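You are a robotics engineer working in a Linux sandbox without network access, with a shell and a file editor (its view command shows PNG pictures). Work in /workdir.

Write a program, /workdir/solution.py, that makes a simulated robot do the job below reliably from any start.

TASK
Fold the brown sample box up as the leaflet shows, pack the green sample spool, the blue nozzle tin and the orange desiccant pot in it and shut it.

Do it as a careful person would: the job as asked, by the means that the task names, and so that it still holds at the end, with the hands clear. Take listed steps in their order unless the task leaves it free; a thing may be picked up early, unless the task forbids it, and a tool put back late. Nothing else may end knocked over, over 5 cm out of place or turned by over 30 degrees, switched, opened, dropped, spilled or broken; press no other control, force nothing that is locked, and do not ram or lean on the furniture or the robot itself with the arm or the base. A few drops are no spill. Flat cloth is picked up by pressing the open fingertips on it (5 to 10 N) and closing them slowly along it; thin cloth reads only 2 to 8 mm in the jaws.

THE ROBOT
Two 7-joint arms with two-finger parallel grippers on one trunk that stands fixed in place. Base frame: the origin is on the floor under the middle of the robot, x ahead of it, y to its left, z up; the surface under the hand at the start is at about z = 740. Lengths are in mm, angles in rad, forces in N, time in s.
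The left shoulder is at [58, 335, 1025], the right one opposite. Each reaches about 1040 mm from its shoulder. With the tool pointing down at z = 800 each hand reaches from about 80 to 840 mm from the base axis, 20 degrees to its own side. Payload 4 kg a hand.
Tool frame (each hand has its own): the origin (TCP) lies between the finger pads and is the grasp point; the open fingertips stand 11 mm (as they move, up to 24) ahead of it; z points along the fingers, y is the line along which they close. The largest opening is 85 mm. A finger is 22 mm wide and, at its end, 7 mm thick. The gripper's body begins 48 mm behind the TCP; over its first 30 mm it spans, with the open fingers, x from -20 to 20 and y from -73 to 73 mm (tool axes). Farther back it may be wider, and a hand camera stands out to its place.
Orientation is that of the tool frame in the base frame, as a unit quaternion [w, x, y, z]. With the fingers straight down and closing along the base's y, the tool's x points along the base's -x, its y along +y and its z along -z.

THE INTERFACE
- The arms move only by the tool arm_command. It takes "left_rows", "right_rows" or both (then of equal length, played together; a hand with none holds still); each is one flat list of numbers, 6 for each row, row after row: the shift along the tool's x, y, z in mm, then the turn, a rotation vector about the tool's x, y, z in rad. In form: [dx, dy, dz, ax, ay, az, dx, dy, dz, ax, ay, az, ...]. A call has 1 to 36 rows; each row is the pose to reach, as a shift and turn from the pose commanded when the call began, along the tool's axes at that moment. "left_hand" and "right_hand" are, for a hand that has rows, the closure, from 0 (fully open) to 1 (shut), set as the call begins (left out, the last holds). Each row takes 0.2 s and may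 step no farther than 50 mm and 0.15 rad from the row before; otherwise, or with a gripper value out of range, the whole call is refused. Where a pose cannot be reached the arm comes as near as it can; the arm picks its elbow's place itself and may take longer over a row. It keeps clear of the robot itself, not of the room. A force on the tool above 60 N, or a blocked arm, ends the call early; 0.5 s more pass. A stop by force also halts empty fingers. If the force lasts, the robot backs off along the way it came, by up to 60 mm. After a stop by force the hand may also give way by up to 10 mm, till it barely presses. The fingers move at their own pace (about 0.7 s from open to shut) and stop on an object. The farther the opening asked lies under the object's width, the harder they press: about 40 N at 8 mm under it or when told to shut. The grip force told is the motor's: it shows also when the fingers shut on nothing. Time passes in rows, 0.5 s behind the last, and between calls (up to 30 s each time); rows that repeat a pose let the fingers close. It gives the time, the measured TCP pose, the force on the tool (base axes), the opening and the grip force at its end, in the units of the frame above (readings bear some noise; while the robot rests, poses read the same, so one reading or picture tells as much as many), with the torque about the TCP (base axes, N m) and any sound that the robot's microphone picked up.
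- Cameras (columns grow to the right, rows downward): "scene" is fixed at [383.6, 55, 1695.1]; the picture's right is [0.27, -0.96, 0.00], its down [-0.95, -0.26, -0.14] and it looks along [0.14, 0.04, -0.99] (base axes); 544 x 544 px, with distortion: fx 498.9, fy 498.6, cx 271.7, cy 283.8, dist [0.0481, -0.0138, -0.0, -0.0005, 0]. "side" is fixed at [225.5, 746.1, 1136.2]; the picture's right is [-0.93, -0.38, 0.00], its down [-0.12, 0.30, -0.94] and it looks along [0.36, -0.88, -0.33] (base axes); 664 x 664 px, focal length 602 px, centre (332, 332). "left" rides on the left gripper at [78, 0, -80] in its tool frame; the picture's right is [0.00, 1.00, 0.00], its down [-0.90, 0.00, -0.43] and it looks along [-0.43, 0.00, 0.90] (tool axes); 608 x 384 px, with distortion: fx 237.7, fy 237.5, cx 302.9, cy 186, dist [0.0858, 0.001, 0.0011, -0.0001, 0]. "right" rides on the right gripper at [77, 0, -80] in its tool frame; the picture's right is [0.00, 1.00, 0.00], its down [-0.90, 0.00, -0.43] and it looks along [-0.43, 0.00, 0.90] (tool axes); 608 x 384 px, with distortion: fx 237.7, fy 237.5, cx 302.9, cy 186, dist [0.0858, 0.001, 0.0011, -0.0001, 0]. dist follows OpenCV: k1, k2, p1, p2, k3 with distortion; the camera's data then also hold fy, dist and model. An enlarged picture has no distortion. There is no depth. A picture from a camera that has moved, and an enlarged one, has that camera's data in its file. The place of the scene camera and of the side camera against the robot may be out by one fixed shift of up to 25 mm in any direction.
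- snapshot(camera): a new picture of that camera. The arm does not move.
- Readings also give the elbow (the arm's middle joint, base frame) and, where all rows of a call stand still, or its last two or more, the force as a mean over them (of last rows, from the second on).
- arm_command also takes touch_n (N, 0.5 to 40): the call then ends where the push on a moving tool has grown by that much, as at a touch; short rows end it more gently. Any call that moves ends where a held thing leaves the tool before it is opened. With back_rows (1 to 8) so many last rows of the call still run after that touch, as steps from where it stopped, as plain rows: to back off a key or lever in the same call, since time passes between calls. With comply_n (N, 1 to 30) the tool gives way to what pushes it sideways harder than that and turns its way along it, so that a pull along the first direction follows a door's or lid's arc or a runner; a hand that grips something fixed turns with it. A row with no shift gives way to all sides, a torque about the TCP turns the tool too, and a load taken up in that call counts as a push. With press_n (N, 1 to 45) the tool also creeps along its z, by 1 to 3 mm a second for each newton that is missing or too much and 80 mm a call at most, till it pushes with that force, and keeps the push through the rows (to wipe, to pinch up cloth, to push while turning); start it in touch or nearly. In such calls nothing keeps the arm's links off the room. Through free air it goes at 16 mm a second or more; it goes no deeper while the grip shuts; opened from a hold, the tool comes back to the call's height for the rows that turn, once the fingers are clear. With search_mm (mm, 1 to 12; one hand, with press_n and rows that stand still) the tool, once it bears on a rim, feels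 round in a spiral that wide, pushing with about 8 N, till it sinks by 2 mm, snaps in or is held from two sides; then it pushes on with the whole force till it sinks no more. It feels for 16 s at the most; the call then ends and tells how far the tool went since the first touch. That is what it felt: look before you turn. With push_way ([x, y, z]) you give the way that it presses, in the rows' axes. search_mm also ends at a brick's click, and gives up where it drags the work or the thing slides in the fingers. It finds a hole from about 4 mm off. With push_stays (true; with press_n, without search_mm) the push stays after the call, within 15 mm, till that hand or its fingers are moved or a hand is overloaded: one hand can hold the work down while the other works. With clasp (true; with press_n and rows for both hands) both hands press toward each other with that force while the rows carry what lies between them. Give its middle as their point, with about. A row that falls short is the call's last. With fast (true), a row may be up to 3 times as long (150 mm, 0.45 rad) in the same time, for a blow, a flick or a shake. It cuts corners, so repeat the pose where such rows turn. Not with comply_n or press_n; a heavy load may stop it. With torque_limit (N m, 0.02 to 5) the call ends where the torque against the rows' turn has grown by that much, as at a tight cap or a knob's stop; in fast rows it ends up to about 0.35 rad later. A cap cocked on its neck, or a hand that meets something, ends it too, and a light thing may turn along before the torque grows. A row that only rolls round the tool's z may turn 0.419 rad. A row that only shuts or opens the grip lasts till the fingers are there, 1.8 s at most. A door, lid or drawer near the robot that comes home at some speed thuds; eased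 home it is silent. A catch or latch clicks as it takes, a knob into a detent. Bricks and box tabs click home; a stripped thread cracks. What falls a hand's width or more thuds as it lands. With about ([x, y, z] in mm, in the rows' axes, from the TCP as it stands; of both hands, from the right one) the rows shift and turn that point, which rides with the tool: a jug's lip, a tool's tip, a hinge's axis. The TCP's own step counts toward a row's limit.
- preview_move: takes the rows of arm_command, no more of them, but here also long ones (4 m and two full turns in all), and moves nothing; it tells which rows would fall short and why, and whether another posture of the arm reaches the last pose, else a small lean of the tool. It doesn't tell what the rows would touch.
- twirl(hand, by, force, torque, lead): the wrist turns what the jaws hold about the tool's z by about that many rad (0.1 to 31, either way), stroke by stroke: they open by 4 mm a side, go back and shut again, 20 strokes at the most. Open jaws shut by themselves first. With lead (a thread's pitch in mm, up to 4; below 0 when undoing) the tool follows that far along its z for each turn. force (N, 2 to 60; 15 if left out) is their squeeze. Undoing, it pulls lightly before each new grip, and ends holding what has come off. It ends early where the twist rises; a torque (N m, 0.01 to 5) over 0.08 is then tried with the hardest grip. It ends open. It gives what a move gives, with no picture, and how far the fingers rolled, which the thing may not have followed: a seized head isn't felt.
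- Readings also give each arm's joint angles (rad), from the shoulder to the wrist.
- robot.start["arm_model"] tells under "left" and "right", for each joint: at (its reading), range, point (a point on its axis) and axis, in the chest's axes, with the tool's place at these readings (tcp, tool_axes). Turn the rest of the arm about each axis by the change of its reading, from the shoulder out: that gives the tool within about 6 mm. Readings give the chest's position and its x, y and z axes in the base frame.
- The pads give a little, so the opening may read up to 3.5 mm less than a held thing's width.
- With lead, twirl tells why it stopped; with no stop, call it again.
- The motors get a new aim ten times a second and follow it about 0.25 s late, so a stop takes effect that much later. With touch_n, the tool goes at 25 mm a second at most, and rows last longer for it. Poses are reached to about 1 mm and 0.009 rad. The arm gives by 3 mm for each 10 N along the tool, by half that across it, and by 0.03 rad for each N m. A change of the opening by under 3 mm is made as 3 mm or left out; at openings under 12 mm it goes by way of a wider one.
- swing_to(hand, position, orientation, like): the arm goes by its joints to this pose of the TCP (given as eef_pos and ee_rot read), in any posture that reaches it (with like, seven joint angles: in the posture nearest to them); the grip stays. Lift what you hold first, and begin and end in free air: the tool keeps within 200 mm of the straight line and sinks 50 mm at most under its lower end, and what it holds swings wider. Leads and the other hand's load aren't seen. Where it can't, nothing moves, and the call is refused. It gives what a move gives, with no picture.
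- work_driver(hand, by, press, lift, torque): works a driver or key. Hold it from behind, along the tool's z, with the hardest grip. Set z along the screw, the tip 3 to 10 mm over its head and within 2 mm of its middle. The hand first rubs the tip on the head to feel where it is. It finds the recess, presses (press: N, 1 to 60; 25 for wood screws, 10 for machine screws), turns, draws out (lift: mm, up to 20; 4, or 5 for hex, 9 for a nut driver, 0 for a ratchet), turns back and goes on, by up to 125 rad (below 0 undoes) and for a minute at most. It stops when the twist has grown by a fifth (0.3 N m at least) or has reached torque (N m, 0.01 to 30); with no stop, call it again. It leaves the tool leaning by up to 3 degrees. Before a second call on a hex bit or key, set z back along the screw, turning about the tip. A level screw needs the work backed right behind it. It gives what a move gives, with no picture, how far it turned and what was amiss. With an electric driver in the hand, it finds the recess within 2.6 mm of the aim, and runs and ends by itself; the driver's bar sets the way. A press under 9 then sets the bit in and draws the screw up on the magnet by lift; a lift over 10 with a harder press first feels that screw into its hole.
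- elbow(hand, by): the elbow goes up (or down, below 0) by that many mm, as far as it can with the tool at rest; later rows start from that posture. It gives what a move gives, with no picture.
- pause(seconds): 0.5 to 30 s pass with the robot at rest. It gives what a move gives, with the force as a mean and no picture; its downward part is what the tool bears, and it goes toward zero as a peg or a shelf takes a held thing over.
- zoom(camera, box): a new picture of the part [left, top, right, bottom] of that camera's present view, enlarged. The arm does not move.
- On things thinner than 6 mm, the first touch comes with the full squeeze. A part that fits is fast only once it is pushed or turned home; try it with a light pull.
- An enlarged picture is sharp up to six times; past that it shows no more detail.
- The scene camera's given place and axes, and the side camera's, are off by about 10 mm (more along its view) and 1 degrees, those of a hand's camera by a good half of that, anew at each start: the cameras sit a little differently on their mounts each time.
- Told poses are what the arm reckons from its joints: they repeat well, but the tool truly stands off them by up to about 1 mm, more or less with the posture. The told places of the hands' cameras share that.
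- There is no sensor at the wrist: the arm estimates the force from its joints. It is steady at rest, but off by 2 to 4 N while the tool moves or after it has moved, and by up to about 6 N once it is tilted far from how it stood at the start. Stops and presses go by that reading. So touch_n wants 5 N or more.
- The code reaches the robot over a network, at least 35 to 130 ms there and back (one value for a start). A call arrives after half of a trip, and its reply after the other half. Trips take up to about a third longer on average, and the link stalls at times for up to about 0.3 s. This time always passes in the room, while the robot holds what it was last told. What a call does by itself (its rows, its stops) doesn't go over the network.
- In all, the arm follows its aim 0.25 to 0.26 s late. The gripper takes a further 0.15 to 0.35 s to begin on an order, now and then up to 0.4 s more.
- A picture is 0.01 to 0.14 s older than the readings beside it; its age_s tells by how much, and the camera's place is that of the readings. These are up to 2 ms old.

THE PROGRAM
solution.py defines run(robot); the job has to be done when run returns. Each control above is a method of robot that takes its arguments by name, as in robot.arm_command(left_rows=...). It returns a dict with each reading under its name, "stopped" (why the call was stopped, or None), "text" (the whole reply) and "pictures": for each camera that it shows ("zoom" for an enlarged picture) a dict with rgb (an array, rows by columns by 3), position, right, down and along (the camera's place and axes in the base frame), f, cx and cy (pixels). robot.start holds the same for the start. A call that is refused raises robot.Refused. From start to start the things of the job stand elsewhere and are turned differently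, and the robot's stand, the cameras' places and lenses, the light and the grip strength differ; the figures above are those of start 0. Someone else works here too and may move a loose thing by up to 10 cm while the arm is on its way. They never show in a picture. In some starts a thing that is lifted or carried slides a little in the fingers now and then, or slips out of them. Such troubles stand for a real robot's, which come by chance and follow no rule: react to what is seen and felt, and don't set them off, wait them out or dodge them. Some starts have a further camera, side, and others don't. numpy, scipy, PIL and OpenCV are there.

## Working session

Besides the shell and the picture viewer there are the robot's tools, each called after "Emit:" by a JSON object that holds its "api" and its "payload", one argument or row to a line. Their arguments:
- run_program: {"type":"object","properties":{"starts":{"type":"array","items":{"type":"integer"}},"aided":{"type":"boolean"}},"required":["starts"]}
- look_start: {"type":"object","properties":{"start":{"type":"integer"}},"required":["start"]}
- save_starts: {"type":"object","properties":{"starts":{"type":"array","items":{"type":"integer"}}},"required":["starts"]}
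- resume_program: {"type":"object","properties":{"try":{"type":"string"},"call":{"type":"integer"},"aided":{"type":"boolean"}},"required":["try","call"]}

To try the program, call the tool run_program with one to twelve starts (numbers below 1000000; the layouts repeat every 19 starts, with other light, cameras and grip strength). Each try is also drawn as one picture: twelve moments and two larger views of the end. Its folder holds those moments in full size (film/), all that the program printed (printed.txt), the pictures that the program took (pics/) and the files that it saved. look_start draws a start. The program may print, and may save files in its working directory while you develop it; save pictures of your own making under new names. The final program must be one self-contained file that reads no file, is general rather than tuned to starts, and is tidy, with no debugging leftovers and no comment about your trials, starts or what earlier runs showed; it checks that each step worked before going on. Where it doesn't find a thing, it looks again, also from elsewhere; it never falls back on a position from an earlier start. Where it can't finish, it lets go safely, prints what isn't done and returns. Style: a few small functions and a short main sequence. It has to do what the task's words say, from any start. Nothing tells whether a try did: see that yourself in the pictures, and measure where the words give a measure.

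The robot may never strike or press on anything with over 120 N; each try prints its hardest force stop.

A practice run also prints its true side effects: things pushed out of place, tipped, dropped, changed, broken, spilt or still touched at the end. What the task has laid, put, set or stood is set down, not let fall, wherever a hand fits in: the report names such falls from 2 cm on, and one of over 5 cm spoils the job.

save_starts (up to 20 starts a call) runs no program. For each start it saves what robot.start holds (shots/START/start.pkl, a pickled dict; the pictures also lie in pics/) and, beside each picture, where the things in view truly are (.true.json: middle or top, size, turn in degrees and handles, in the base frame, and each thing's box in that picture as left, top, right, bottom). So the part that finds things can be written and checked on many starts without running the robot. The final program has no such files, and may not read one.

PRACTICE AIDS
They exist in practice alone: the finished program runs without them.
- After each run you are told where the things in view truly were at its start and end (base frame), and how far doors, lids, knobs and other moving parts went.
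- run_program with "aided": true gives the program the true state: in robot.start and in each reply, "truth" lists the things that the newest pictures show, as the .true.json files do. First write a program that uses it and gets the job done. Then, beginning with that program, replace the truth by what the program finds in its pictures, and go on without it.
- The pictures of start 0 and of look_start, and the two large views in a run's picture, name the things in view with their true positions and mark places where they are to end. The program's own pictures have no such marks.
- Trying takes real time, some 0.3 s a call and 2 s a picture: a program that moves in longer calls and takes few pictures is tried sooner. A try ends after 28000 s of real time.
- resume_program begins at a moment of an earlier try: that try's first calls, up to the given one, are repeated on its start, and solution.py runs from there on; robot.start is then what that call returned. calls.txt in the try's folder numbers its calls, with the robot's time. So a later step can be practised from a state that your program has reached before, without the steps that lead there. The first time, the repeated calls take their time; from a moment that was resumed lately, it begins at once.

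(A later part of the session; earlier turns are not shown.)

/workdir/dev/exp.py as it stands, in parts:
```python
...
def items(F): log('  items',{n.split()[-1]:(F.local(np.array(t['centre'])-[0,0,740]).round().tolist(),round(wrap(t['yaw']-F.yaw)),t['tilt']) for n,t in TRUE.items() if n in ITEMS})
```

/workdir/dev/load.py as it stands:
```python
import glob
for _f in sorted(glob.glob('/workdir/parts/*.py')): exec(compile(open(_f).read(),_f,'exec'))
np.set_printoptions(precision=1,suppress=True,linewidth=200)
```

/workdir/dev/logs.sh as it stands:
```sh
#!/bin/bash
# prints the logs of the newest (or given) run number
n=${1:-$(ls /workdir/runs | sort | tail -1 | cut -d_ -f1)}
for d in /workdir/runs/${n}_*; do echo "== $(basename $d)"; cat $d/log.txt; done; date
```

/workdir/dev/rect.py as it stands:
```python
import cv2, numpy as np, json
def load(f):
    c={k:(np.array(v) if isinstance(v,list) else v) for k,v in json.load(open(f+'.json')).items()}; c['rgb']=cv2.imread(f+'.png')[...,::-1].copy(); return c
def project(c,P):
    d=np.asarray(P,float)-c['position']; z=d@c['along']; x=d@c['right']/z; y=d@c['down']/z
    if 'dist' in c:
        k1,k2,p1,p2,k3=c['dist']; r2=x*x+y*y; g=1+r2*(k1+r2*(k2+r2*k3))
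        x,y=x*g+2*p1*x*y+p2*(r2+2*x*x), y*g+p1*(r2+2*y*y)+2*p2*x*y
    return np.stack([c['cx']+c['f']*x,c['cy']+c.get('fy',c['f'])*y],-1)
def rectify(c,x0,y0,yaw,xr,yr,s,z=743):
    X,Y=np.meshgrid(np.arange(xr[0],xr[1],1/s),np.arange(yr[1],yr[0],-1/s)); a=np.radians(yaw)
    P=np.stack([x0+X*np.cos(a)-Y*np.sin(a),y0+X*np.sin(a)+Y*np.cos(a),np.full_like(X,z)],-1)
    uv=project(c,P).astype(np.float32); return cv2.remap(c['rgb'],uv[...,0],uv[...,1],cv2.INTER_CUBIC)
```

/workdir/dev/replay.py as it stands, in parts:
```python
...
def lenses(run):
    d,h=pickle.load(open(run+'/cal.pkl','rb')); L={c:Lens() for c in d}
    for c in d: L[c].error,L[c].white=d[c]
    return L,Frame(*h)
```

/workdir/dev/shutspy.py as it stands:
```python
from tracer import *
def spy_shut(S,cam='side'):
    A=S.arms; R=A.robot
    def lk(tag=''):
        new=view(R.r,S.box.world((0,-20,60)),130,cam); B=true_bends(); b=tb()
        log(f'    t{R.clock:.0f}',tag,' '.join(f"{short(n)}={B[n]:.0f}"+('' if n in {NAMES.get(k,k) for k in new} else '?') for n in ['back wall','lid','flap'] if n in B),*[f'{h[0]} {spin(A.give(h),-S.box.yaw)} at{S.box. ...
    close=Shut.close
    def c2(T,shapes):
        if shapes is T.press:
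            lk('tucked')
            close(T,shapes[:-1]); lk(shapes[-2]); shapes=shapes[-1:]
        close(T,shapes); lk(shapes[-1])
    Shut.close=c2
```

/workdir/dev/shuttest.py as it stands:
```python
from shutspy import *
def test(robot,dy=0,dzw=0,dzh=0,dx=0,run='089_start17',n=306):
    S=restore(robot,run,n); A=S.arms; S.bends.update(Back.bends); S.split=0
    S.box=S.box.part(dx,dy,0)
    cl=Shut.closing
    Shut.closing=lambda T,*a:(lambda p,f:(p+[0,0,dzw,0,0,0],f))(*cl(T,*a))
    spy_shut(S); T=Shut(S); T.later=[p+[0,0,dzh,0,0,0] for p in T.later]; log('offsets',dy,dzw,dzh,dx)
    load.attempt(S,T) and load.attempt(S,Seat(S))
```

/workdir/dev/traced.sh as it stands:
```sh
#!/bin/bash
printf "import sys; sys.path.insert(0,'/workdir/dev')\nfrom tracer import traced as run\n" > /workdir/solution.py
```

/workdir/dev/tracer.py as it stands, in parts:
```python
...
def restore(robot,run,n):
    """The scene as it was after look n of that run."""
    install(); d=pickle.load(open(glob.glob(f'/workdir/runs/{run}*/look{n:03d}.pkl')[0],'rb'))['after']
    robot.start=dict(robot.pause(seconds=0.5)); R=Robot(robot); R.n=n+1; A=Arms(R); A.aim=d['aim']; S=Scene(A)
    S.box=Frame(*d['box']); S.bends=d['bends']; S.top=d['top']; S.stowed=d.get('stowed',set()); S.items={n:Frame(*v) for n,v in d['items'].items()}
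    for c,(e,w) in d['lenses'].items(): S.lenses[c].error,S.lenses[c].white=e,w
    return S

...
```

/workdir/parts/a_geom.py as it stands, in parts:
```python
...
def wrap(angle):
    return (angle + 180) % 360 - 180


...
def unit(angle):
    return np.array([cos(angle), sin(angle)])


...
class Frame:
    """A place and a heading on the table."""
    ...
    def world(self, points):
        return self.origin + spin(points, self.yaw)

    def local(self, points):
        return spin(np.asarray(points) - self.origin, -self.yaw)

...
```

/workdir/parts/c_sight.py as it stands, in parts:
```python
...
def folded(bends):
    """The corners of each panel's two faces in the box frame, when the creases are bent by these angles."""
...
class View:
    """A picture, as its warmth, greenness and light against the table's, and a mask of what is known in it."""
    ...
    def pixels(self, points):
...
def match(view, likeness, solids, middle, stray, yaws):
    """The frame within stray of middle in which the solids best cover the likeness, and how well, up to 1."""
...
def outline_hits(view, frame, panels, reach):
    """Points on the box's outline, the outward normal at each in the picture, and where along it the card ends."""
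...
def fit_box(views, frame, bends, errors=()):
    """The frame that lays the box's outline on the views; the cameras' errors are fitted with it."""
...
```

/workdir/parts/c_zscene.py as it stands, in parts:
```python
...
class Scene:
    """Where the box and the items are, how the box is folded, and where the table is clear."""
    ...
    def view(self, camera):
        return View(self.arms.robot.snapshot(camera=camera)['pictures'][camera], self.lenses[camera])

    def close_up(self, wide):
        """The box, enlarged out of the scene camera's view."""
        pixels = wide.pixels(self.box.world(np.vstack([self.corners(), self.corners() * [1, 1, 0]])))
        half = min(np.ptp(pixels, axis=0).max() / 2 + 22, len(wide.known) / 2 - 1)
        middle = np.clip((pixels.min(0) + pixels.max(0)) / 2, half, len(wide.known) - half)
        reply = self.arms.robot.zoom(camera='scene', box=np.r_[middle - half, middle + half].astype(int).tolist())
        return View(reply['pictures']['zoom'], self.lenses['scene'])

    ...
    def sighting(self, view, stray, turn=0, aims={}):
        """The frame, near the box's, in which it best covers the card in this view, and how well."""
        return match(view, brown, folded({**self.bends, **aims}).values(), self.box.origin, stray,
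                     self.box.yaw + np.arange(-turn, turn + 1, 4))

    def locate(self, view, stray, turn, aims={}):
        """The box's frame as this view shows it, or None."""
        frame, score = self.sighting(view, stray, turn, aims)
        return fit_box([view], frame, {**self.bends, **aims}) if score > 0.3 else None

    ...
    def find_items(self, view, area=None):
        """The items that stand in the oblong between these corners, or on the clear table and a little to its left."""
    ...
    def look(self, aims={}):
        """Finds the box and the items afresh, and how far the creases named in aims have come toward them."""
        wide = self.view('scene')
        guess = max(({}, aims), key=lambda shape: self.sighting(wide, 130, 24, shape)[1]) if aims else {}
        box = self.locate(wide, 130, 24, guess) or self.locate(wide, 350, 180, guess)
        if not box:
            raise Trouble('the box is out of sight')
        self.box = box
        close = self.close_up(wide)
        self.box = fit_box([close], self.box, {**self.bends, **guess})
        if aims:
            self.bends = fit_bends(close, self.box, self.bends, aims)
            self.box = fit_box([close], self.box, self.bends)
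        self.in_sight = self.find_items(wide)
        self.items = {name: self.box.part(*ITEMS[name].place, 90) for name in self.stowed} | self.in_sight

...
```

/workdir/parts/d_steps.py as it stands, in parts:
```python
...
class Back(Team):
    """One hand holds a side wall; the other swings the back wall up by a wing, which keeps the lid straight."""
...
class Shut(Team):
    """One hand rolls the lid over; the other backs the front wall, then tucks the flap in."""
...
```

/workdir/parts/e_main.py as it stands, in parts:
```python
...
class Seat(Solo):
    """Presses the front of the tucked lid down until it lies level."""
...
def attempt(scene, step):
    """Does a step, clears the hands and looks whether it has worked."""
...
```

```bash
cd /workdir; dev/logs.sh
```

```text
== 100_start17
offsets -2.5 0 1.5 0
Shut  left 43 (0, 0, (0, -10)) room 12
    t609 (89, 66, 36, 8, 4) bw=91 lid=64 F=60 l [ 0.4 -0.7  0.9] at[46.9 57.6] r [ 0.3 -2.2 -0.7] at[-80.9  26.3] [ 0.4 -0.6]
    t611 tucked bw=89 lid=67 F=104 l [ 0.  -0.8  0. ] at[46.8 56.8] r [-0.1 -0.4 -0.8] at[-66.6  47.5] [ 0.4 -1.6]
    t613 (88, 86, 36, 0, 13) bw=86 lid=85 F=99 l [2.7 0.3 8.4] at[46.9 48.6] r [-0.6 -2.9 -2.6] at[-68.2  45.8] [ 0.4 -1.6]
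    t614 (88, 82, 36, 0, 7) bw=86 lid=85 F=99 l [1.  1.  2.2] at[47.2 49.2] r [-0.5 -2.7 -2.1] at[-68.1  46.3] [ 0.4 -1.6]
    t616 (90, 52, 36, 8, 4) bw=86 lid=86 F=90 l [-0.7 -1.4 -0.8] at[49.2 63.1] r [-0.3  0.7 -0.7] at[-93.6  38.3] [-0.6 -2.6]
  look t623 #325 box [490.8 -46.3   0. ] err [-0.2 -0.3  0. ] F=90~89 LW=88 lid=86~92 LFE=90 top=82 fw=89 iw=97 RW=101 LS=90 LBE=89 RS=90 RBE=89 bw=86~87  pot off [-5.2  1.7]
   END flap=90@45 LLW=88 lid=86@52 top=82 iw=97 RLW=101 bw=86
Seat  right 3 
  look t634 #332 box [490.8 -46.3   0. ] err [-0.2 -0.3  0. ] F=85 lid=94  pot off [-5.2  1.7]
   END flap=85@23 LLW=88 lid=94@41 top=82 iw=97 RLW=101 bw=87
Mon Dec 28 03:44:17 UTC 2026
```

```bash
cd /workdir; cat > solution.py <<'P'
import sys; sys.path.insert(0,'/workdir/dev')
from shuttest import *
def run(robot): test(robot,dy=2.5,dzw=2,dzh=-1.5,dx=3)
P
```

```text
(no output)
```

Emit:
{"api": "resume_program", "payload": {
  "try": "089_start17",
  "call": 306,
  "aided": true
}}

```text
start 17: the program ran to its end; ended at 637 s after 32 calls; force stops 0; side effects: none; picture: runs/101_start17/film.png
truly, at the start (base frame, mm): brown sample box middle [584.0, 142.0, 741.0], turned -89.0 degrees; green sample spool middle [589.0, 333.0, 752.0], turned 142.0 degrees; brown sample box inside top [586.0, 142.0, 743.0], turned -89.0 degrees; blue nozzle tin middle [570.0, -69.0, 750.0], turned 164.0 degrees; orange desiccant pot middle [666.0, -74.0, 754.0], turned -5.0 degrees; brown sample box left front ear middle [491.0, 252.0, 741.0], turned to -0.0 degrees (shut 90.0, open 0.0); brown sample box left side middle [582.0, 254.0, 741.0], turned to 0.0 degrees (shut 90.0, open 0.0); brown sample box wall top middle [470.0, 140.0, 741.0],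 turned to -0.0 degrees (shut 90.0, open 0.0); brown sample box front wall middle [494.0, 140.0, 741.0], turned to -0.0 degrees (shut 90.0, open 0.0); brown sample box inner wall middle [447.0, 140.0, 741.0], turned to 0.0 degrees (shut 90.0, open 0.0); brown sample box left back ear middle [672.0, 255.0, 741.0], turned to 0.0 degrees (shut 90.0, open 0.0); brown sample box right front ear middle [494.0, 29.0, 741.0], turned to -0.0 degrees (shut 90.0, open 0.0); brown sample box right side middle [586.0, 30.0, 741.0], turned to 0.0 degrees (shut 90.0, open 0.0); brown sample box back wall middle [674.0, 143.0, 741.0], turned to -0.0 degrees (shut 90.0, open 0.0); brown sample box left lid wing middle [759.0, 247.0, 741.0], turned to 0.0 degrees (shut 90.0, open 0.0); brown sample box right back ear middle [675.0, 31.0, 741.0], turned to 0.0 degrees (shut 90.0, open 0.0)
truly, at the end (base frame, mm): brown sample box middle [490.0, -40.0, 741.0], turned 1.0 degrees; brown sample box inside top [490.0, -39.0, 743.0], turned 1.0 degrees; brown sample box left front ear middle [425.0, -107.0, 762.0], turned to 89.5 degrees (shut 90.0, open 0.0); brown sample box wall top middle [491.0, -106.0, 783.0], turned to 81.7 degrees (shut 90.0, open 0.0); brown sample box front wall middle [491.0, -110.0, 762.0], turned to 89.3 degrees (shut 90.0, open 0.0); brown sample box inner wall middle [491.0, -103.0, 763.0], turned to 97.2 degrees (shut 90.0, open 0.0); brown sample box lid flap middle [491.0, -98.0, 764.0], turned to 85.3 degrees (shut 90.0, open 0.0); brown sample box left side middle [398.0, -42.0, 762.0], turned to 89.5 degrees (shut 90.0, open 0.0); brown sample box left lid wing middle [403.0, -37.0, 766.0], turned to 88.5 degrees (shut 90.0, open 0.0); ring gear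 middle [679.0, -572.0, 754.0], turned -108.0 degrees; brown sample box lid middle [490.0, -33.0, 781.0], turned to 94.2 degrees (shut 90.0, open 0.0); brown sample box left back ear middle [421.0, 25.0, 762.0], turned to 89.3 degrees (shut 90.0, open 0.0); yellow cloth middle [663.0, 629.0, 758.0], its own corners [[591.0, 699.0, 743.0], [661.0, 622.0, 743.0], [788.0, 584.0, 743.0], [594.0, 616.0, 743.0]], 25% lying open; brown sample box back wall middle [489.0, 30.0, 762.0], turned to 87.0 degrees (shut 90.0, open 0.0)
truly, parts that move: brown sample box left front ear turns from 90 (shut) to 0 (open) degrees: -0 at the start, -0 to 89.5 on the way, 89.5 at the end; brown sample box left side turns from 90 (shut) to 0 (open) degrees: 0 at the start, 0 to 89.6 on the way, 89.5 at the end; brown sample box wall top turns from 90 (shut) to 0 (open) degrees: -0 at the start, -0 to 81.7 on the way, 81.7 at the end; brown sample box front wall turns from 90 (shut) to 0 (open) degrees: -0 at the start, -0 to 89.6 on the way, 89.3 at the end; brown sample box inner wall turns from 90 (shut) to 0 (open) degrees: 0 at the start, 0 to 97.2 on the way, 97.2 at the end; brown sample box left back ear turns from 90 (shut) to 0 (open) degrees: 0 at the start, 0 to 90.5 on the way, 89.3 at the end; brown sample box right front ear turns from 90 (shut) to 0 (open) degrees: -0 at the start, -0 to -0 on the way, -0 at the end; brown sample box right side turns from 90 (shut) to 0 (open) degrees: 0 at the start, 0 to 89.9 on the way, 89.9 at the end
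```

```bash
cd /workdir; dev/logs.sh; cat > solution.py <<'P'
import sys; sys.path.insert(0,'/workdir/dev')
from shuttest import *
def run(robot):
    S=restore(robot,'089_start17',306); S.bends.update(Back.bends); spy_shut(S)
    T=Shut(S); T.later=T.later[:4]+[p+np.r_[8*unit(T.front.yaw),0,0,0,0] for p in T.later[4:]]
    load.attempt(S,T)
    load.attempt(S,Shut(S)) and load.attempt(S,Seat(S))
P
```

```text
== 101_start17
offsets 2.5 2 -1.5 3
Shut  left 43 (0, 0, (0, -10)) room 12
    t609 (89, 66, 36, 8, 4) bw=91 lid=62 F=60 l [ 0.6 -0.4  0.8] at[47.1 59.6] r [ 0.  -1.8 -1.1] at[-80.6  23. ] [-3.6  0.4]
    t612 tucked bw=90 lid=62 F=101 l [-0.1 -1.3  1.2] at[46.2 59.9] r [-0.  -0.6  0.1] at[-66.8  45.4] [-4.6 -1.6]
    t613 (88, 86, 36, 0, 13) bw=86 lid=82 F=102 l [2.4 0.6 8.4] at[47.2 50.6] r [ 0.  -1.5 -0.4] at[-66.7  45. ] [-3.6 -1.6]
    t614 (88, 82, 36, 0, 7) bw=86 lid=82 F=102 l [0.9 0.9 2.1] at[47.  51.1] r [ 0.  -1.4 -0.3] at[-66.8  45.1] [-3.6 -1.6]
    t616 (90, 52, 36, 8, 4) bw=86 lid=82 F=90 l [-0.7 -1.1 -0.9] at[49.5 65.1] r [-0.2  0.2 -1.6] at[-94.   34.4] [-4.6 -1.6]
  look t624 #325 box [489.7 -40.8   0.9] err [-0.3 -0.8 -0.1] F=90~89 LW=88 lid=82~92 LFE=90 top=82 fw=89 iw=97 RW=102 LS=90 LBE=89 RS=90 RBE=89 bw=86~87  pot off [-5.5  2. ]
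   END flap=90@54 LLW=88 lid=82@56 top=82 iw=97 RLW=102 bw=86
Seat  right 3 
  look t637 #332 box [489.8 -41.    0.8] err [-0.2 -1.  -0.2] F=85 lid=94  pot off [-5.4  1.8]
   END flap=85@24 LLW=88 lid=94@41 top=82 iw=97 RLW=102 bw=87
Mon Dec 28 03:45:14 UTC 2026
```

Emit:
{"api": "resume_program", "payload": {
  "try": "089_start17",
  "call": 306,
  "aided": true
}}

```text
start 17: the program ran to its end; ended at 633 s after 32 calls; force stops 0; side effects: none; picture: runs/102_start17/film.png
truly, at the start (base frame, mm): brown sample box middle [584.0, 142.0, 741.0], turned -89.0 degrees; green sample spool middle [589.0, 333.0, 752.0], turned 142.0 degrees; brown sample box inside top [586.0, 142.0, 743.0], turned -89.0 degrees; blue nozzle tin middle [570.0, -69.0, 750.0], turned 164.0 degrees; orange desiccant pot middle [666.0, -74.0, 754.0], turned -5.0 degrees; brown sample box left front ear middle [491.0, 252.0, 741.0], turned to -0.0 degrees (shut 90.0, open 0.0); brown sample box left side middle [582.0, 254.0, 741.0], turned to 0.0 degrees (shut 90.0, open 0.0); brown sample box wall top middle [470.0, 140.0, 741.0], turned to -0.0 degrees (shut 90.0, open 0.0); brown sample box front wall middle [494.0, 140.0, 741.0], turned to -0.0 degrees (shut 90.0, open 0.0); brown sample box inner wall middle [447.0, 140.0, 741.0], turned to 0.0 degrees (shut 90.0, open 0.0); brown sample box left back ear middle [672.0, 255.0, 741.0], turned to 0.0 degrees (shut 90.0, open 0.0); brown sample box right front ear middle [494.0, 29.0, 741.0], turned to -0.0 degrees (shut 90.0, open 0.0); brown sample box right side middle [586.0, 30.0, 741.0], turned to 0.0 degrees (shut 90.0, open 0.0); brown sample box back wall middle [674.0, 143.0, 741.0],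 turned to -0.0 degrees (shut 90.0, open 0.0); brown sample box left lid wing middle [759.0, 247.0, 741.0], turned to 0.0 degrees (shut 90.0, open 0.0); brown sample box right back ear middle [675.0, 31.0, 741.0], turned to 0.0 degrees (shut 90.0, open 0.0)
truly, at the end (base frame, mm): brown sample box middle [490.0, -42.0, 741.0], turned 1.0 degrees; brown sample box inside top [490.0, -40.0, 743.0], turned 1.0 degrees; brown sample box left front ear middle [424.0, -108.0, 762.0], turned to 89.5 degrees (shut 90.0, open 0.0); brown sample box wall top middle [490.0, -108.0, 783.0], turned to 81.8 degrees (shut 90.0, open 0.0); brown sample box front wall middle [490.0, -111.0, 762.0], turned to 89.3 degrees (shut 90.0, open 0.0); brown sample box inner wall middle [490.0, -104.0, 763.0], turned to 97.2 degrees (shut 90.0, open 0.0); brown sample box lid flap middle [490.0, -100.0, 760.0], turned to 84.8 degrees (shut 90.0, open 0.0); brown sample box left side middle [398.0, -43.0, 762.0], turned to 89.6 degrees (shut 90.0, open 0.0); brown sample box left lid wing middle [402.0, -38.0, 764.0], turned to 88.5 degrees (shut 90.0, open 0.0); ring gear middle [679.0, -572.0, 754.0], turned -108.0 degrees; brown sample box lid middle [490.0, -35.0, 779.0], turned to 94.8 degrees (shut 90.0, open 0.0); brown sample box left back ear middle [421.0, 24.0, 762.0], turned to 89.4 degrees (shut 90.0, open 0.0); yellow cloth middle [663.0, 629.0, 758.0], its own corners [[591.0, 699.0, 743.0], [661.0, 622.0, 743.0], [788.0, 584.0, 743.0], [594.0, 616.0, 743.0]], 25% lying open; brown sample box back wall middle [489.0, 28.0, 762.0], turned to 88.1 degrees (shut 90.0, open 0.0)
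truly, parts that move: brown sample box left front ear turns from 90 (shut) to 0 (open) degrees: -0 at the start, -0 to 89.6 on the way, 89.5 at the end; brown sample box left side turns from 90 (shut) to 0 (open) degrees: 0 at the start, 0 to 89.6 on the way, 89.6 at the end; brown sample box wall top turns from 90 (shut) to 0 (open) degrees: -0 at the start, -0 to 81.8 on the way, 81.8 at the end; brown sample box front wall turns from 90 (shut) to 0 (open) degrees: -0 at the start, -0 to 90.1 on the way, 89.3 at the end; brown sample box inner wall turns from 90 (shut) to 0 (open) degrees: 0 at the start, 0 to 97.2 on the way, 97.2 at the end; brown sample box left back ear turns from 90 (shut) to 0 (open) degrees: 0 at the start, 0 to 90.7 on the way, 89.4 at the end; brown sample box right front ear turns from 90 (shut) to 0 (open) degrees: -0 at the start, -0 to -0 on the way, -0 at the end; brown sample box right side turns from 90 (shut) to 0 (open) degrees: 0 at the start, 0 to 89.9 on the way, 89.9 at the end
```

```bash
cd /workdir; dev/logs.sh
```

```text
== 102_start17
Shut  left 43 (0, 0, (0, -10)) room 12
    t609 (89, 66, 36, 8, 4) bw=91 lid=64 F=60 l [ 0.6 -0.1  0.8] at[47.5 57.6] r [-0.3 -1.9 -1. ] at[-80.6  24.6] [-0.6 -0.1]
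    t611 tucked bw=90 lid=65 F=89 l [-0.3 -0.8  0.9] at[46.8 57.6] r [-0.3 -0.2 -0.8] at[-74.5  46. ] [-0.6 -1.1]
    t613 (88, 86, 36, 0, 13) bw=88 lid=95 F=85 l [ 1.2 -1.1  2.5] at[45.4 42.7] r [-0.4  0.6 -0.8] at[-72.7  46.1] [-1.6 -1.1]
    t614 (88, 82, 36, 0, 7) bw=88 lid=95 F=85 l [-0.7 -0.9 -0.6] at[45.3 46.4] r [-0.4  0.7 -0.8] at[-72.7  46.1] [-1.6 -1.1]
    t616 (90, 52, 36, 8, 4) bw=88 lid=95 F=85 l [-1.  -0.9 -0.8] at[49.7 63.2] r [-0.6  0.2 -0.6] at[-94.   36.9] [-1.6 -1.1]
  look t624 #325 box [500.9 -24.2  12.1] err [11.2 17.6 11.1] F=85~89 LW=88 lid=95~92 LFE=90 top=82 fw=89 iw=97 RW=102 LS=90 LBE=89 RS=90 RBE=89 bw=88~87  tin off [ 6.6 20.7] pool off [8.8 7.9]  pot off [ 3.6 30.3]
   END flap=85@20 LLW=88 lid=95@39 top=82 iw=97 RLW=102 bw=88
Shut  left 43 (0, 0, (0, -10)) room 12
  ! Shut: the box has been moved
  look t633 #332 box [489.5 -42.3   0.6] err [-0.5 -0.3 -0.4] F=85~89 lid=95~92 bw=88~87  pot off [-125.9  535.4]
  NOT DONE
   END flap=85@20 LLW=88 lid=95@39 top=82 iw=97 RLW=102 bw=88
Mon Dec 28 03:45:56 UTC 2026
```

```bash
cd /workdir; cat dev/replay.py; cat > /tmp/t.py <<'P'
import sys; sys.path.insert(0,'/workdir/dev')
from replay import *
ims=[]
for n in (325,332):
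    d=pickle.load(open(f'/workdir/runs/102_start17/look{n}.pkl','rb'))
    ims.append(cv2.imdecode(d['wide']['rgb'],1)[...,::-1])
    print(d['before']['box'],d['after']['box'],d['after']['items'],d['before']['top'],d['before']['bends'])
cv2.imwrite('/tmp/a.png',np.hstack(ims))
P
python3 /tmp/t.py
```

```text
from exp import *
import rect,glob,json,os,time
def true_things(j):
    j%=19
    return {t['name']:t for c in ('scene','left','right','side') for k in (j,j+19) for t in (json.load(open(f'/workdir/shots/{k}/pics/000_{c}.true.json'))['things'] if os.path.exists(f'/workdir/shots/{k}/pics/000_{c}.true.json') else [])}
def pics(run): return [(f[:-4].split('_')[-1],rect.load(f[:-4])) for f in sorted(glob.glob(run+'/pics/*.png')) if not os.path.basename(f).startswith('000')]
def diff(F,t): return np.r_[F.origin[:2]-t['centre'][:2],wrap(F.yaw-t['yaw'])]
def calibrated(run):
    L={c:Lens() for c in ('scene',*HANDS)}; L['zoom']=L['scene']
    P=pics(run)[:8]; P=P[:2]+[p for p in P[2:] if p[0] in HANDS]
    V=[View(p,L[c]) for c,p in P]
    sol=[(c,1) for c in folded({}).values()]
    F,sc=match(V[0],V[0].card(),sol,np.array([520,0.]),300,range(-180,180,4),6)
    F,n0=fit_box([V[1]],F,{})
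    G,s2=match(V[3],V[3].card(),sol,F.origin,60,F.yaw+np.arange(-3,4),4)
    L['scene'].error[3:]=V[0].camera()[1]@(G.origin-F.origin)
    H,n=fit_box(V[1:],G,{},[L[c].error for c in ('scene',*HANDS)])
    return L,V,H
def lenses(run):
    d,h=pickle.load(open(run+'/cal.pkl','rb')); L={c:Lens() for c in d}
    for c in d: L[c].error,L[c].white=d[c]
    return L,Frame(*h)
[491.6 -40.9   0.6] [500.9 -24.2  12.1] {'green sample spool': array([453.8, -24.1, 102.1]), 'orange desiccant pot': array([553.6,  -2.7, 102.1]), 'blue nozzle tin': array([508.6, -12.3, 102.1])} [[ 410.1 -160.6]
 [ 924.1  427.4]] {'left side': 88, 'left front ear': 86, 'left back ear': 86, 'right side': 88, 'right front ear': 86, 'right back ear': 86, 'front wall': 90, 'wall top': 84, 'inner wall': 96, 'left wing': 101, 'right wing': 101, 'flap': 59, 'back wall': 46, 'lid': 38}
[500.9 -24.2  12.1] [489.5 -42.3   0.6] {'green sample spool': array([443.4, -32.8,  90.6]), 'orange desiccant pot': array([424.1, 502.4,   0. ]), 'blue nozzle tin': array([499.4, -32.2,  90.6])} [[ 410.1 -160.6]
 [ 924.1  427.4]] {'left side': 88, 'left front ear': 86, 'left back ear': 86, 'right side': 88, 'right front ear': 86, 'right back ear': 86, 'front wall': 90, 'wall top': 84, 'inner wall': 96, 'left wing': 101, 'right wing': 101, 'flap': 89, 'back wall': 87, 'lid': 92}
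```

View /tmp/a.png

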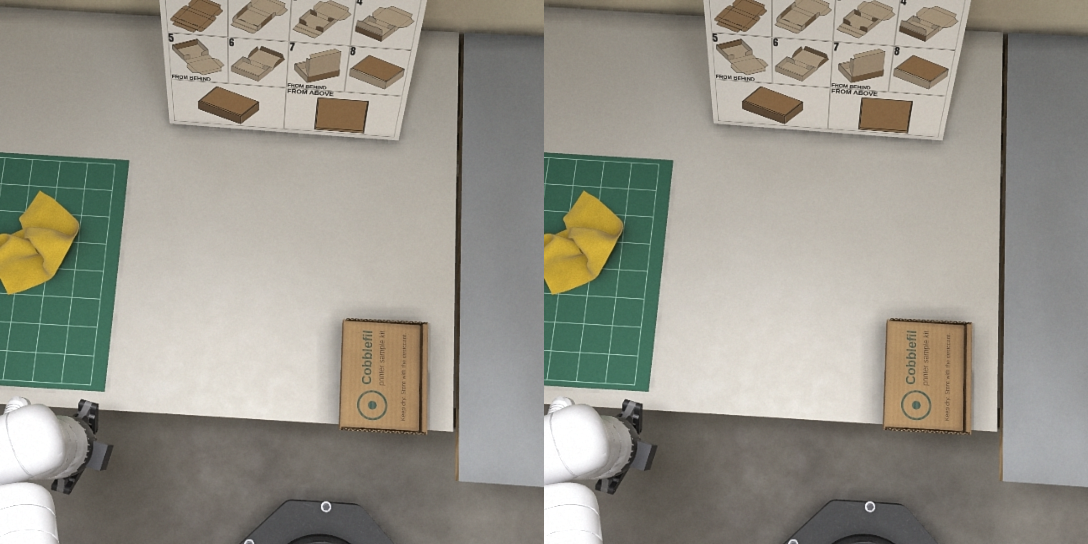

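```bash
cd /workdir; cat > dev/relook.py <<'P'
from replay import *
class FakeRobot:
    def __init__(s,d): s.d=d
    def pic(s,k): p=dict(s.d[k]); p['rgb']=cv2.imdecode(p['rgb'],1); return p
    def snapshot(s,camera): return {'pictures':{'scene':s.pic('wide')}}
    def zoom(s,**k): return {'pictures':{'zoom':s.pic('close')}}
class FakeArms:
    def __init__(s,d): s.robot=FakeRobot(d); s.aim=d['before']['aim']
    def opening(s,h): return 0
def scene_of(f):
    d=pickle.load(open(f,'rb')); b=d['before']; S=Scene(FakeArms(d))
    S.box=Frame(*b['box']); S.bends=dict(b['bends']); S.top=b['top']; S.stowed=set(b.get('stowed',()))
    for c,(e,w) in b['lenses'].items(): S.lenses[c].error,S.lenses[c].white=e,w
    return S,d
def vec(f): return np.r_[f.origin[:2],f.yaw]
P
cat > /tmp/t.py <<'P'
import sys; sys.path.insert(0,'/workdir/dev')
from relook import *
for f in ['102_start17/look325','101_start17/look325','100_start17/look325','099_start17/look324','097_start16/look388','098_start16/look380']:
    S,d=scene_of(f'/workdir/runs/{f}.pkl'); w=S.view('scene'); t=d['true']['brown sample box']; print(f,t['centre'],t['yaw'],vec(S.box))
    for sh in ({},d['aims']):
        fr,sc=S.sighting(w,130,24,sh); print('  ',vec(fr),round(sc,3),vec(S.locate(w,130,24,sh)))
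P
python3 /tmp/t.py
```

```text
102_start17/look325 [490.0, -42.0, 741.0] 1.0 [491.6 -40.9   0.6]
   [491.6 -68.9   4.6] 0.741 [492.2 -71.7   0.5]
   [489.6 -40.9   0.6] 0.917 [492.3 -41.    0.4]
101_start17/look325 [490.0, -40.0, 741.0] 1.0 [494.6 -38.4   0.6]
   [492.6 -68.4   4.6] 0.739 [491.9 -70.    1.1]
   [488.6 -40.4   0.6] 0.914 [492.5 -39.4   0.7]
100_start17/look325 [491.0, -46.0, 741.0] 0.0 [491.6 -43.4   0.6]
   [491.6 -69.4   0.6] 0.742 [493.  -75.2  -0. ]
   [491.6 -45.4   0.6] 0.916 [493.5 -44.9  -0.2]
099_start17/look324 [491.0, -31.0, 741.0] 0.0 [491.6 -43.4   0.6]
   [493.6 -39.4   0.6] 0.694 [491.7 -41.7   0.1]
   [493.6 -31.4   0.6] 0.422 [492.2 -31.8   0.3]
097_start16/look388 [468.0, -16.0, 741.0] 1.0 [465.8 -34.3   0.7]
   [471.8 -18.3   0.7] 0.776 [470.6 -19.4   1.6]
   [471.8 -14.3   0.7] 0.523 [470.1 -15.1   1.3]
098_start16/look380 [465.0, -34.0, 741.0] 1.0 [465.8 -34.3   0.7]
   [465.8 -52.3   4.7] 0.782 [466.8 -57.1   1.1]
   [465.8 -34.3   0.7] 0.913 [466.8 -34.1   1.2]
```

```bash
cd /workdir; cat > /tmp/t.py <<'P'
import sys; sys.path.insert(0,'/workdir/dev')
from relook import *
import load
ims=[]
for f in ['102_start17/look325','101_start17/look325']:
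    S,d=scene_of(f'/workdir/runs/{f}.pkl'); w=S.view('scene'); t=d['true']['brown sample box']; print(f,t['centre'],t['yaw'],vec(S.box))
    oh=outline_hits
    def o2(view,frame,panels,reach):
        r=oh(view,frame,panels,reach); print('   ',vec(frame),reach,len(r[0]))
        im=view.picture['rgb'][...,::-1].copy()
        if im.shape[0]!=544 and reach in(8,2):
            px=view.pixels(frame.world(r[0])); 
            for p,n,e in zip(px,r[1],r[2]):
                q=p+n*(e-p@n); cv2.circle(im,tuple(np.int32(p)),2,(0,0,255),-1); cv2.circle(im,tuple(np.int32(q)),2,(0,255,0),-1)
            ims.append(cv2.resize(im,(400,400)))
        return r
    load.outline_hits=o2
    S.look(d['aims']); print(vec(S.box)); load.outline_hits=oh
cv2.imwrite('/tmp/a.png',np.vstack([np.hstack(ims[:4]),np.hstack(ims[4:8])]))
P
python3 /tmp/t.py
```

```text
102_start17/look325 [490.0, -42.0, 741.0] 1.0 [491.6 -40.9   0.6]
    [489.6 -40.9   0.6] 8 390
    [492.4 -40.5   0. ] 4 397
    [492.4 -40.9   0.3] 2 383
    [492.3 -41.    0.4] 8 13
    [489.8 -42.8   0.6] 4 13
    [489.5 -42.6   0.6] 2 11
    [489.4 -42.2   0.6] 8 12
    [489.8 -43.1   0.4] 4 13
    [490.  -45.1   0.3] 2 9
[500.9 -24.2  12.1]
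101_start17/look325 [490.0, -40.0, 741.0] 1.0 [494.6 -38.4   0.6]
    [488.6 -40.4   0.6] 8 393
    [492.1 -39.    0.6] 4 384
    [492.3 -39.1   0.8] 2 383
    [492.5 -39.4   0.7] 8 16
    [490.6 -41.8   0.6] 4 11
    [490.  -41.8   0.7] 2 10
    [489.5 -40.9   0.9] 8 11
    [490.  -40.4   0.5] 4 14
    [490.1 -41.3   0.7] 2 11
[489.7 -40.8   0.9]Traceback (most recent call last):
  File "/tmp/t.py", line 19, in <module>
    cv2.imwrite('/tmp/a.png',np.vstack([np.hstack(ims[:4]),np.hstack(ims[4:8])]))
                                        ~~~~~~~~~^^^^^^^^^
    return _nx.concatenate(arrs, 1, dtype=dtype, casting=casting)
           ~~~~~~~~~~~~~~~^^^^^^^^^^^^^^^^^^^^^^^^^^^^^^^^^^^^^^^
ValueError: need at least one array to concatenate
```

View /tmp/a.png

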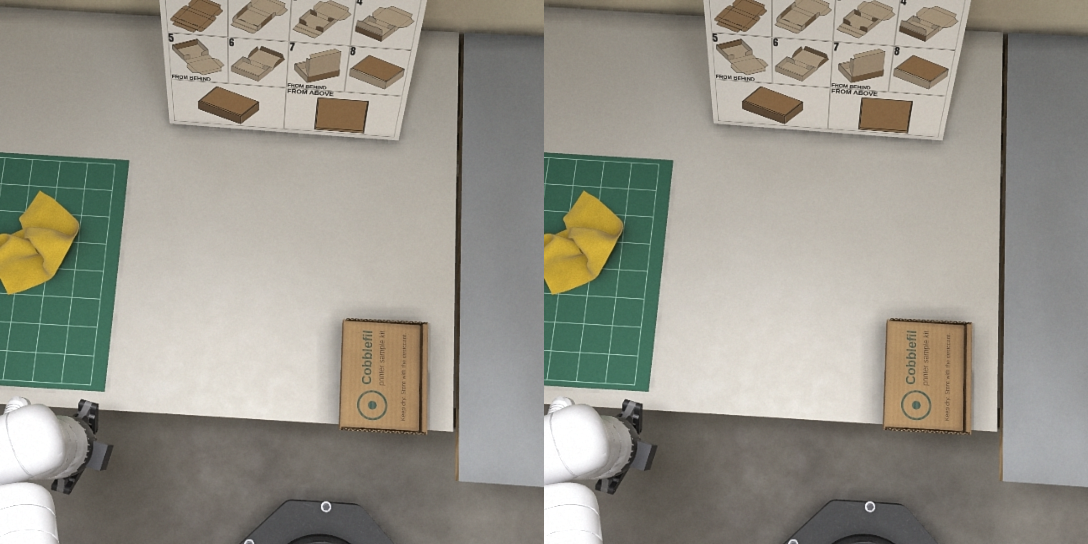

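```bash
cd /workdir; cat > /tmp/t.py <<'P'
import sys; sys.path.insert(0,'/workdir/dev')
from relook import *
for run in ['089_start17','089_start13']:
  for f in sorted(glob.glob(f'/workdir/runs/{run}/look*.pkl')):
    S,d=scene_of(f); a=d['after']; box=Frame(*a['box']); c=View(S.arms.robot.pic('close'),S.lenses['scene']); w=S.view('scene')
    P=folded(a['bends']).values(); t=d['true']['brown sample box']; T=Frame(*t['centre'][:2],t['yaw'])
    e=lambda F:np.r_[T.local(F.origin)[:2],wrap(F.yaw-T.yaw)]
    out=[]
    for m in (2.3,):
        k=min(1,m*499/c.picture['f']); p=dict(c.picture); p['rgb']=cv2.resize(p['rgb'],None,fx=k,fy=k,interpolation=cv2.INTER_AREA); k=p['rgb'].shape[0]/c.picture['rgb'].shape[0]
        p['f']*=k; p['cx']=(p['cx']+.5)*k-.5; p['cy']=(p['cy']+.5)*k-.5
        if 'fy' in p: p['fy']*=k
        p['rgb']=np.pad(p['rgb'],((0,50),(0,50),(0,0)),mode='edge')
        v=View(p,S.lenses['scene']); out+=[len(outline_hits(v,box,P,2)[0]),e(fit_box([v],box,a['bends']))]
    print(f[-7:-4],list(d['aims'])[:1],c.picture['rgb'].shape[0],f"x{c.picture['f']/499:.1f}",len(outline_hits(c,box,P,2)[0]),e(box),'|',*out,'| wide',len(outline_hits(w,box,P,2)[0]),e(fit_box([w],box,a['bends'])))
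P
python3 /tmp/t.py
```

```text
022 [] 544 x2.8 261 [ 0.6  0.1 -0.3] | 260 [ 0.7  0.1 -0.3] | wide 272 [ 0.3  0.4 -0.3]
054 ['left side'] 544 x2.8 261 [ 0.1 -0.5 -0.3] | 262 [ 0.4 -0.7 -0.3] | wide 259 [-0.3 -0.3 -0.3]
075 ['right side'] 544 x2.9 266 [ 0.9  0.5 -0.2] | 266 [ 0.8  0.5 -0.2] | wide 252 [ 0.4  0.5 -0.2]
094 ['left front ear'] 544 x2.8 264 [ 0.4  0.2 -0.3] | 261 [ 0.4  0.2 -0.3] | wide 268 [-0.   0.4 -0.3]
113 ['right front ear'] 544 x2.9 262 [ 0.2  0.2 -0.3] | 268 [ 0.1  0.2 -0.3] | wide 288 [-0.2  0.4 -0.3]
138 ['front wall'] 544 x2.9 269 [ 0.4  0.  -0.1] | 280 [ 0.3 -0.1 -0.1] | wide 288 [ 0.3  1.  -0. ]
164 ['front wall'] 544 x3.2 217 [ 0.3 -0.   0.1] | 266 [ 1.1 -0.1  0.2] | wide 303 [2.1 0.9 0.7]
177 [] 544 x3.5 198 [0.5 0.  0.1] | 272 [ 1.  -0.1  0.2] | wide 309 [0.5 0.8 0.3]
190 [] 544 x3.5 200 [0.3 0.  0.1] | 269 [ 1.  -0.1  0.2] | wide 303 [2.1 1.  0.7]
203 [] 544 x3.5 201 [0.4 0.  0.1] | 269 [ 1.  -0.1  0.2] | wide 304 [0.3 0.9 0.2]
220 [] 544 x3.3 234 [ 0.1 -0.4 -0.1] | 304 [ 0.3 -0.4 -0.1] | wide 337 [ 0.9 -0.5  0. ]
242 ['left wing'] 544 x3.3 251 [ 0.4  0.5 -0.1] | 329 [ 0.8  0.5 -0. ] | wide 374 [1.  0.4 0. ]
263 ['right wing'] 544 x3.3 257 [ 0.3  0.3 -0.4] | 356 [ 0.4 -0.1 -0.4] | wide 410 [ 0.9  0.2 -0.3]
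284 ['flap'] 544 x3.3 263 [ 0.3 -1.2 -0.2] | 357 [-0.2 -1.4 -0.2] | wide 415 [ 0.2 -0.7 -0.1]
306 ['back wall'] 544 x3.4 183 [ 0.6 -0.9 -0.4] | 319 [ 0.6 -0.7 -0.6] | wide 366 [ 0.7 -0.4 -0.6]
323 ['back wall'] 544 x3.9 72 [-0.5 -0.3  0.1] | 288 [ 0.8  0.3 -0. ] | wide 392 [2.4 0.8 0.2]
022 [] 544 x2.0 259 [-0.5 -0.7 -0.4] | 259 [-0.5 -0.7 -0.4] | wide 264 [-0.3 -1.2 -0.4]
046 [] 544 x2.0 254 [ 0.3 -0.2  0. ] | 254 [ 0.3 -0.2  0. ] | wide 259 [ 0.5 -0.6 -0. ]
067 ['left side'] 544 x2.0 235 [ 0.1 -0.4  0. ] | 235 [ 0.1 -0.4  0. ] | wide 247 [ 0.2 -0.7  0. ]
088 ['right side'] 544 x2.0 237 [ 1.1  1.  -0.5] | 237 [ 1.1  1.  -0.5] | wide 219 [ 0.8 -0.5 -0.2]
107 ['left front ear'] 544 x2.0 236 [ 0.5  0.3 -0.5] | 236 [ 0.5  0.3 -0.5] | wide 224 [ 0.2 -1.2 -0.2]
126 ['right front ear'] 544 x2.0 217 [ 0.8  1.2 -0.5] | 217 [ 0.8  1.2 -0.5] | wide 243 [ 0.4 -0.5 -0.2]
152 ['front wall'] 544 x2.0 221 [-0.2 -0.2 -0.3] | 221 [-0.2 -0.2 -0.3] | wide 244 [ 0.  -1.  -0.4]
188 ['front wall'] 544 x2.1 197 [-2.   0.1  0.3] | 197 [-0.6  0.2  0.5] | wide 231 [ 2.3 -0.7  0.9]
201 [] 544 x2.3 185 [-1.7  0.2  0.3] | 185 [-0.2  0.3  0.6] | wide 240 [ 1.  -0.8  0.4]
214 [] 544 x2.3 199 [-0.4  0.2  0.6] | 199 [-1.6  0.2  0.3] | wide 241 [ 1.1 -0.7  0.4]
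227 [] 544 x2.3 215 [-0.3  0.3  0.6] | 215 [-0.3  0.3  0.6] | wide 237 [ 2.3 -0.7  0.9]
242 [] 544 x2.3 249 [0.6 0.1 0.1] | 249 [0.6 0.1 0.1] | wide 283 [ 0.9  0.  -0. ]
275 ['left wing'] 544 x2.3 267 [ 0.9 -0.1  0.3] | 267 [ 0.9 -0.   0.3] | wide 307 [ 1.3 -0.1  0.2]
297 ['right wing'] 544 x2.3 286 [-0.1  0.4  0.1] | 286 [0.  0.4 0.1] | wide 347 [0.7 0.1 0. ]
318 ['flap'] 544 x2.3 275 [ 1.   0.6 -0.3] | 275 [ 0.6  0.7 -0.4] | wide 350 [ 0.9  0.4 -0.6]
340 ['back wall'] 544 x2.3 239 [ 1.1 -0.1  0.2] | 223 [1.1 0.4 0.1] | wide 412 [ 0.2 -2.3 -0.2]
357 ['back wall'] 544 x2.5 155 [-3.2  0.1  0. ] | 156 [-3.5  0.3 -0. ] | wide 291 [3.8 0.6 0.1]
```

```bash
cd /workdir; python3 - <<'P'
s=open('parts/c_zscene.py').read()
s=s.replace("half = min(np.ptp(pixels, axis=0).max() / 2 + 22, len(wide.known) / 2 - 1)","half = np.clip(np.ptp(pixels, axis=0).max() / 2 + 22, len(wide.known) / 5.7, len(wide.known) / 2 - 1)")
s=s.replace("""        self.in_sight = self.find_items(wide)
""","""        self.in_sight = {name: frame for name, frame in self.find_items(wide).items()
                         if name not in self.stowed or np.linalg.norm(frame.origin - self.box.origin) < 160}
""")
open('parts/c_zscene.py','w').write(s)
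P
cat > /tmp/t.py <<'P'
import sys; sys.path.insert(0,'/workdir/dev')
from relook import *
for f in sorted(glob.glob(f'/workdir/runs/*/look*.pkl')):
    try: S,d=scene_of(f)
    except Exception as e: continue
    if 'lid' not in d['aims']: continue
    t=d['true']['brown sample box']; T=Frame(*t['centre'][:2],t['yaw']); w=S.view('scene')
    sc=[round(match(w,it.far,[it.shape],T.origin,80,range(0,180,12) if 'tin' in n else [0])[1],2) for n,it in ITEMS.items()]
    S.box=T; S.bends.update({'back wall':46,'lid':38})
    print(f[14:],round(d['true']['lid']['now']),sc,[round(S.sighting(w,130,24,sh)[1],2) for sh in ({},Shut.bends)])
P
python3 /tmp/t.py
```

```text
084_start1/look319.pkl 0 [0.0, 0.04, 0.0] [0.65, 0.9]
085_start0/look354.pkl -1 [0.0, 0.05, 0.0] [0.69, 0.9]
085_start6/look324.pkl 0 [0.0, 0.14, 0.01] [0.61, 0.93]
085_start7/look344.pkl 96 [0.0, 0.05, 0.18] [0.65, 0.91]
088_start10/look327.pkl 0 [0.0, 0.08, 0.0] [0.65, 0.92]
088_start11/look338.pkl 96 [0.0, 0.03, 0.0] [0.71, 0.93]
088_start9/look406.pkl -1 [0.0, 0.04, 0.0] [0.75, 0.93]
089_start13/look357.pkl 0 [0.0, 0.03, 0.26] [0.72, 0.93]
089_start14/look351.pkl -1 [0.0, 0.04, 0.0] [0.75, 0.92]
089_start15/look326.pkl 96 [0.0, 0.04, 0.18] [0.68, 0.91]
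089_start16/look361.pkl 33 [0.88, 0.73, 0.94] [0.63, 0.44]
089_start16/look377.pkl 48 [0.64, 0.56, 0.89] [0.71, 0.43]
089_start17/look323.pkl 95 [0.0, 0.04, 0.16] [0.74, 0.92]
089_start18/look397.pkl 0 [0.0, 0.08, 0.02] [0.75, 0.92]
090_start16/look362.pkl 31 [0.88, 0.73, 0.91] [0.64, 0.43]
094_start16/look366.pkl 95 [0.0, 0.08, 0.0] [0.78, 0.92]
095_start16/look385.pkl 95 [0.0, 0.07, 0.0] [0.78, 0.91]
096_start16/look383.pkl 50 [0.54, 0.55, 0.92] [0.71, 0.44]
097_start16/look388.pkl 52 [0.18, 0.35, 0.36] [0.77, 0.52]
098_start16/look380.pkl 95 [0.0, 0.06, 0.0] [0.78, 0.91]
099_start17/look324.pkl 42 [0.89, 0.75, 0.93] [0.69, 0.43]
100_start17/look325.pkl 86 [0.0, 0.06, 0.21] [0.74, 0.92]
101_start17/look325.pkl 82 [0.0, 0.06, 0.17] [0.74, 0.91]
102_start17/look325.pkl 95 [0.0, 0.04, 0.26] [0.74, 0.91]
102_start17/look332.pkl 95 [0.0, 0.04, 0.27] [0.74, 0.91]
```

```bash
cd /workdir
rm -rf backup/parts_ctx10a; cp -r parts backup/parts_ctx10a; dev/traced.sh
```

```text
(no output)
```

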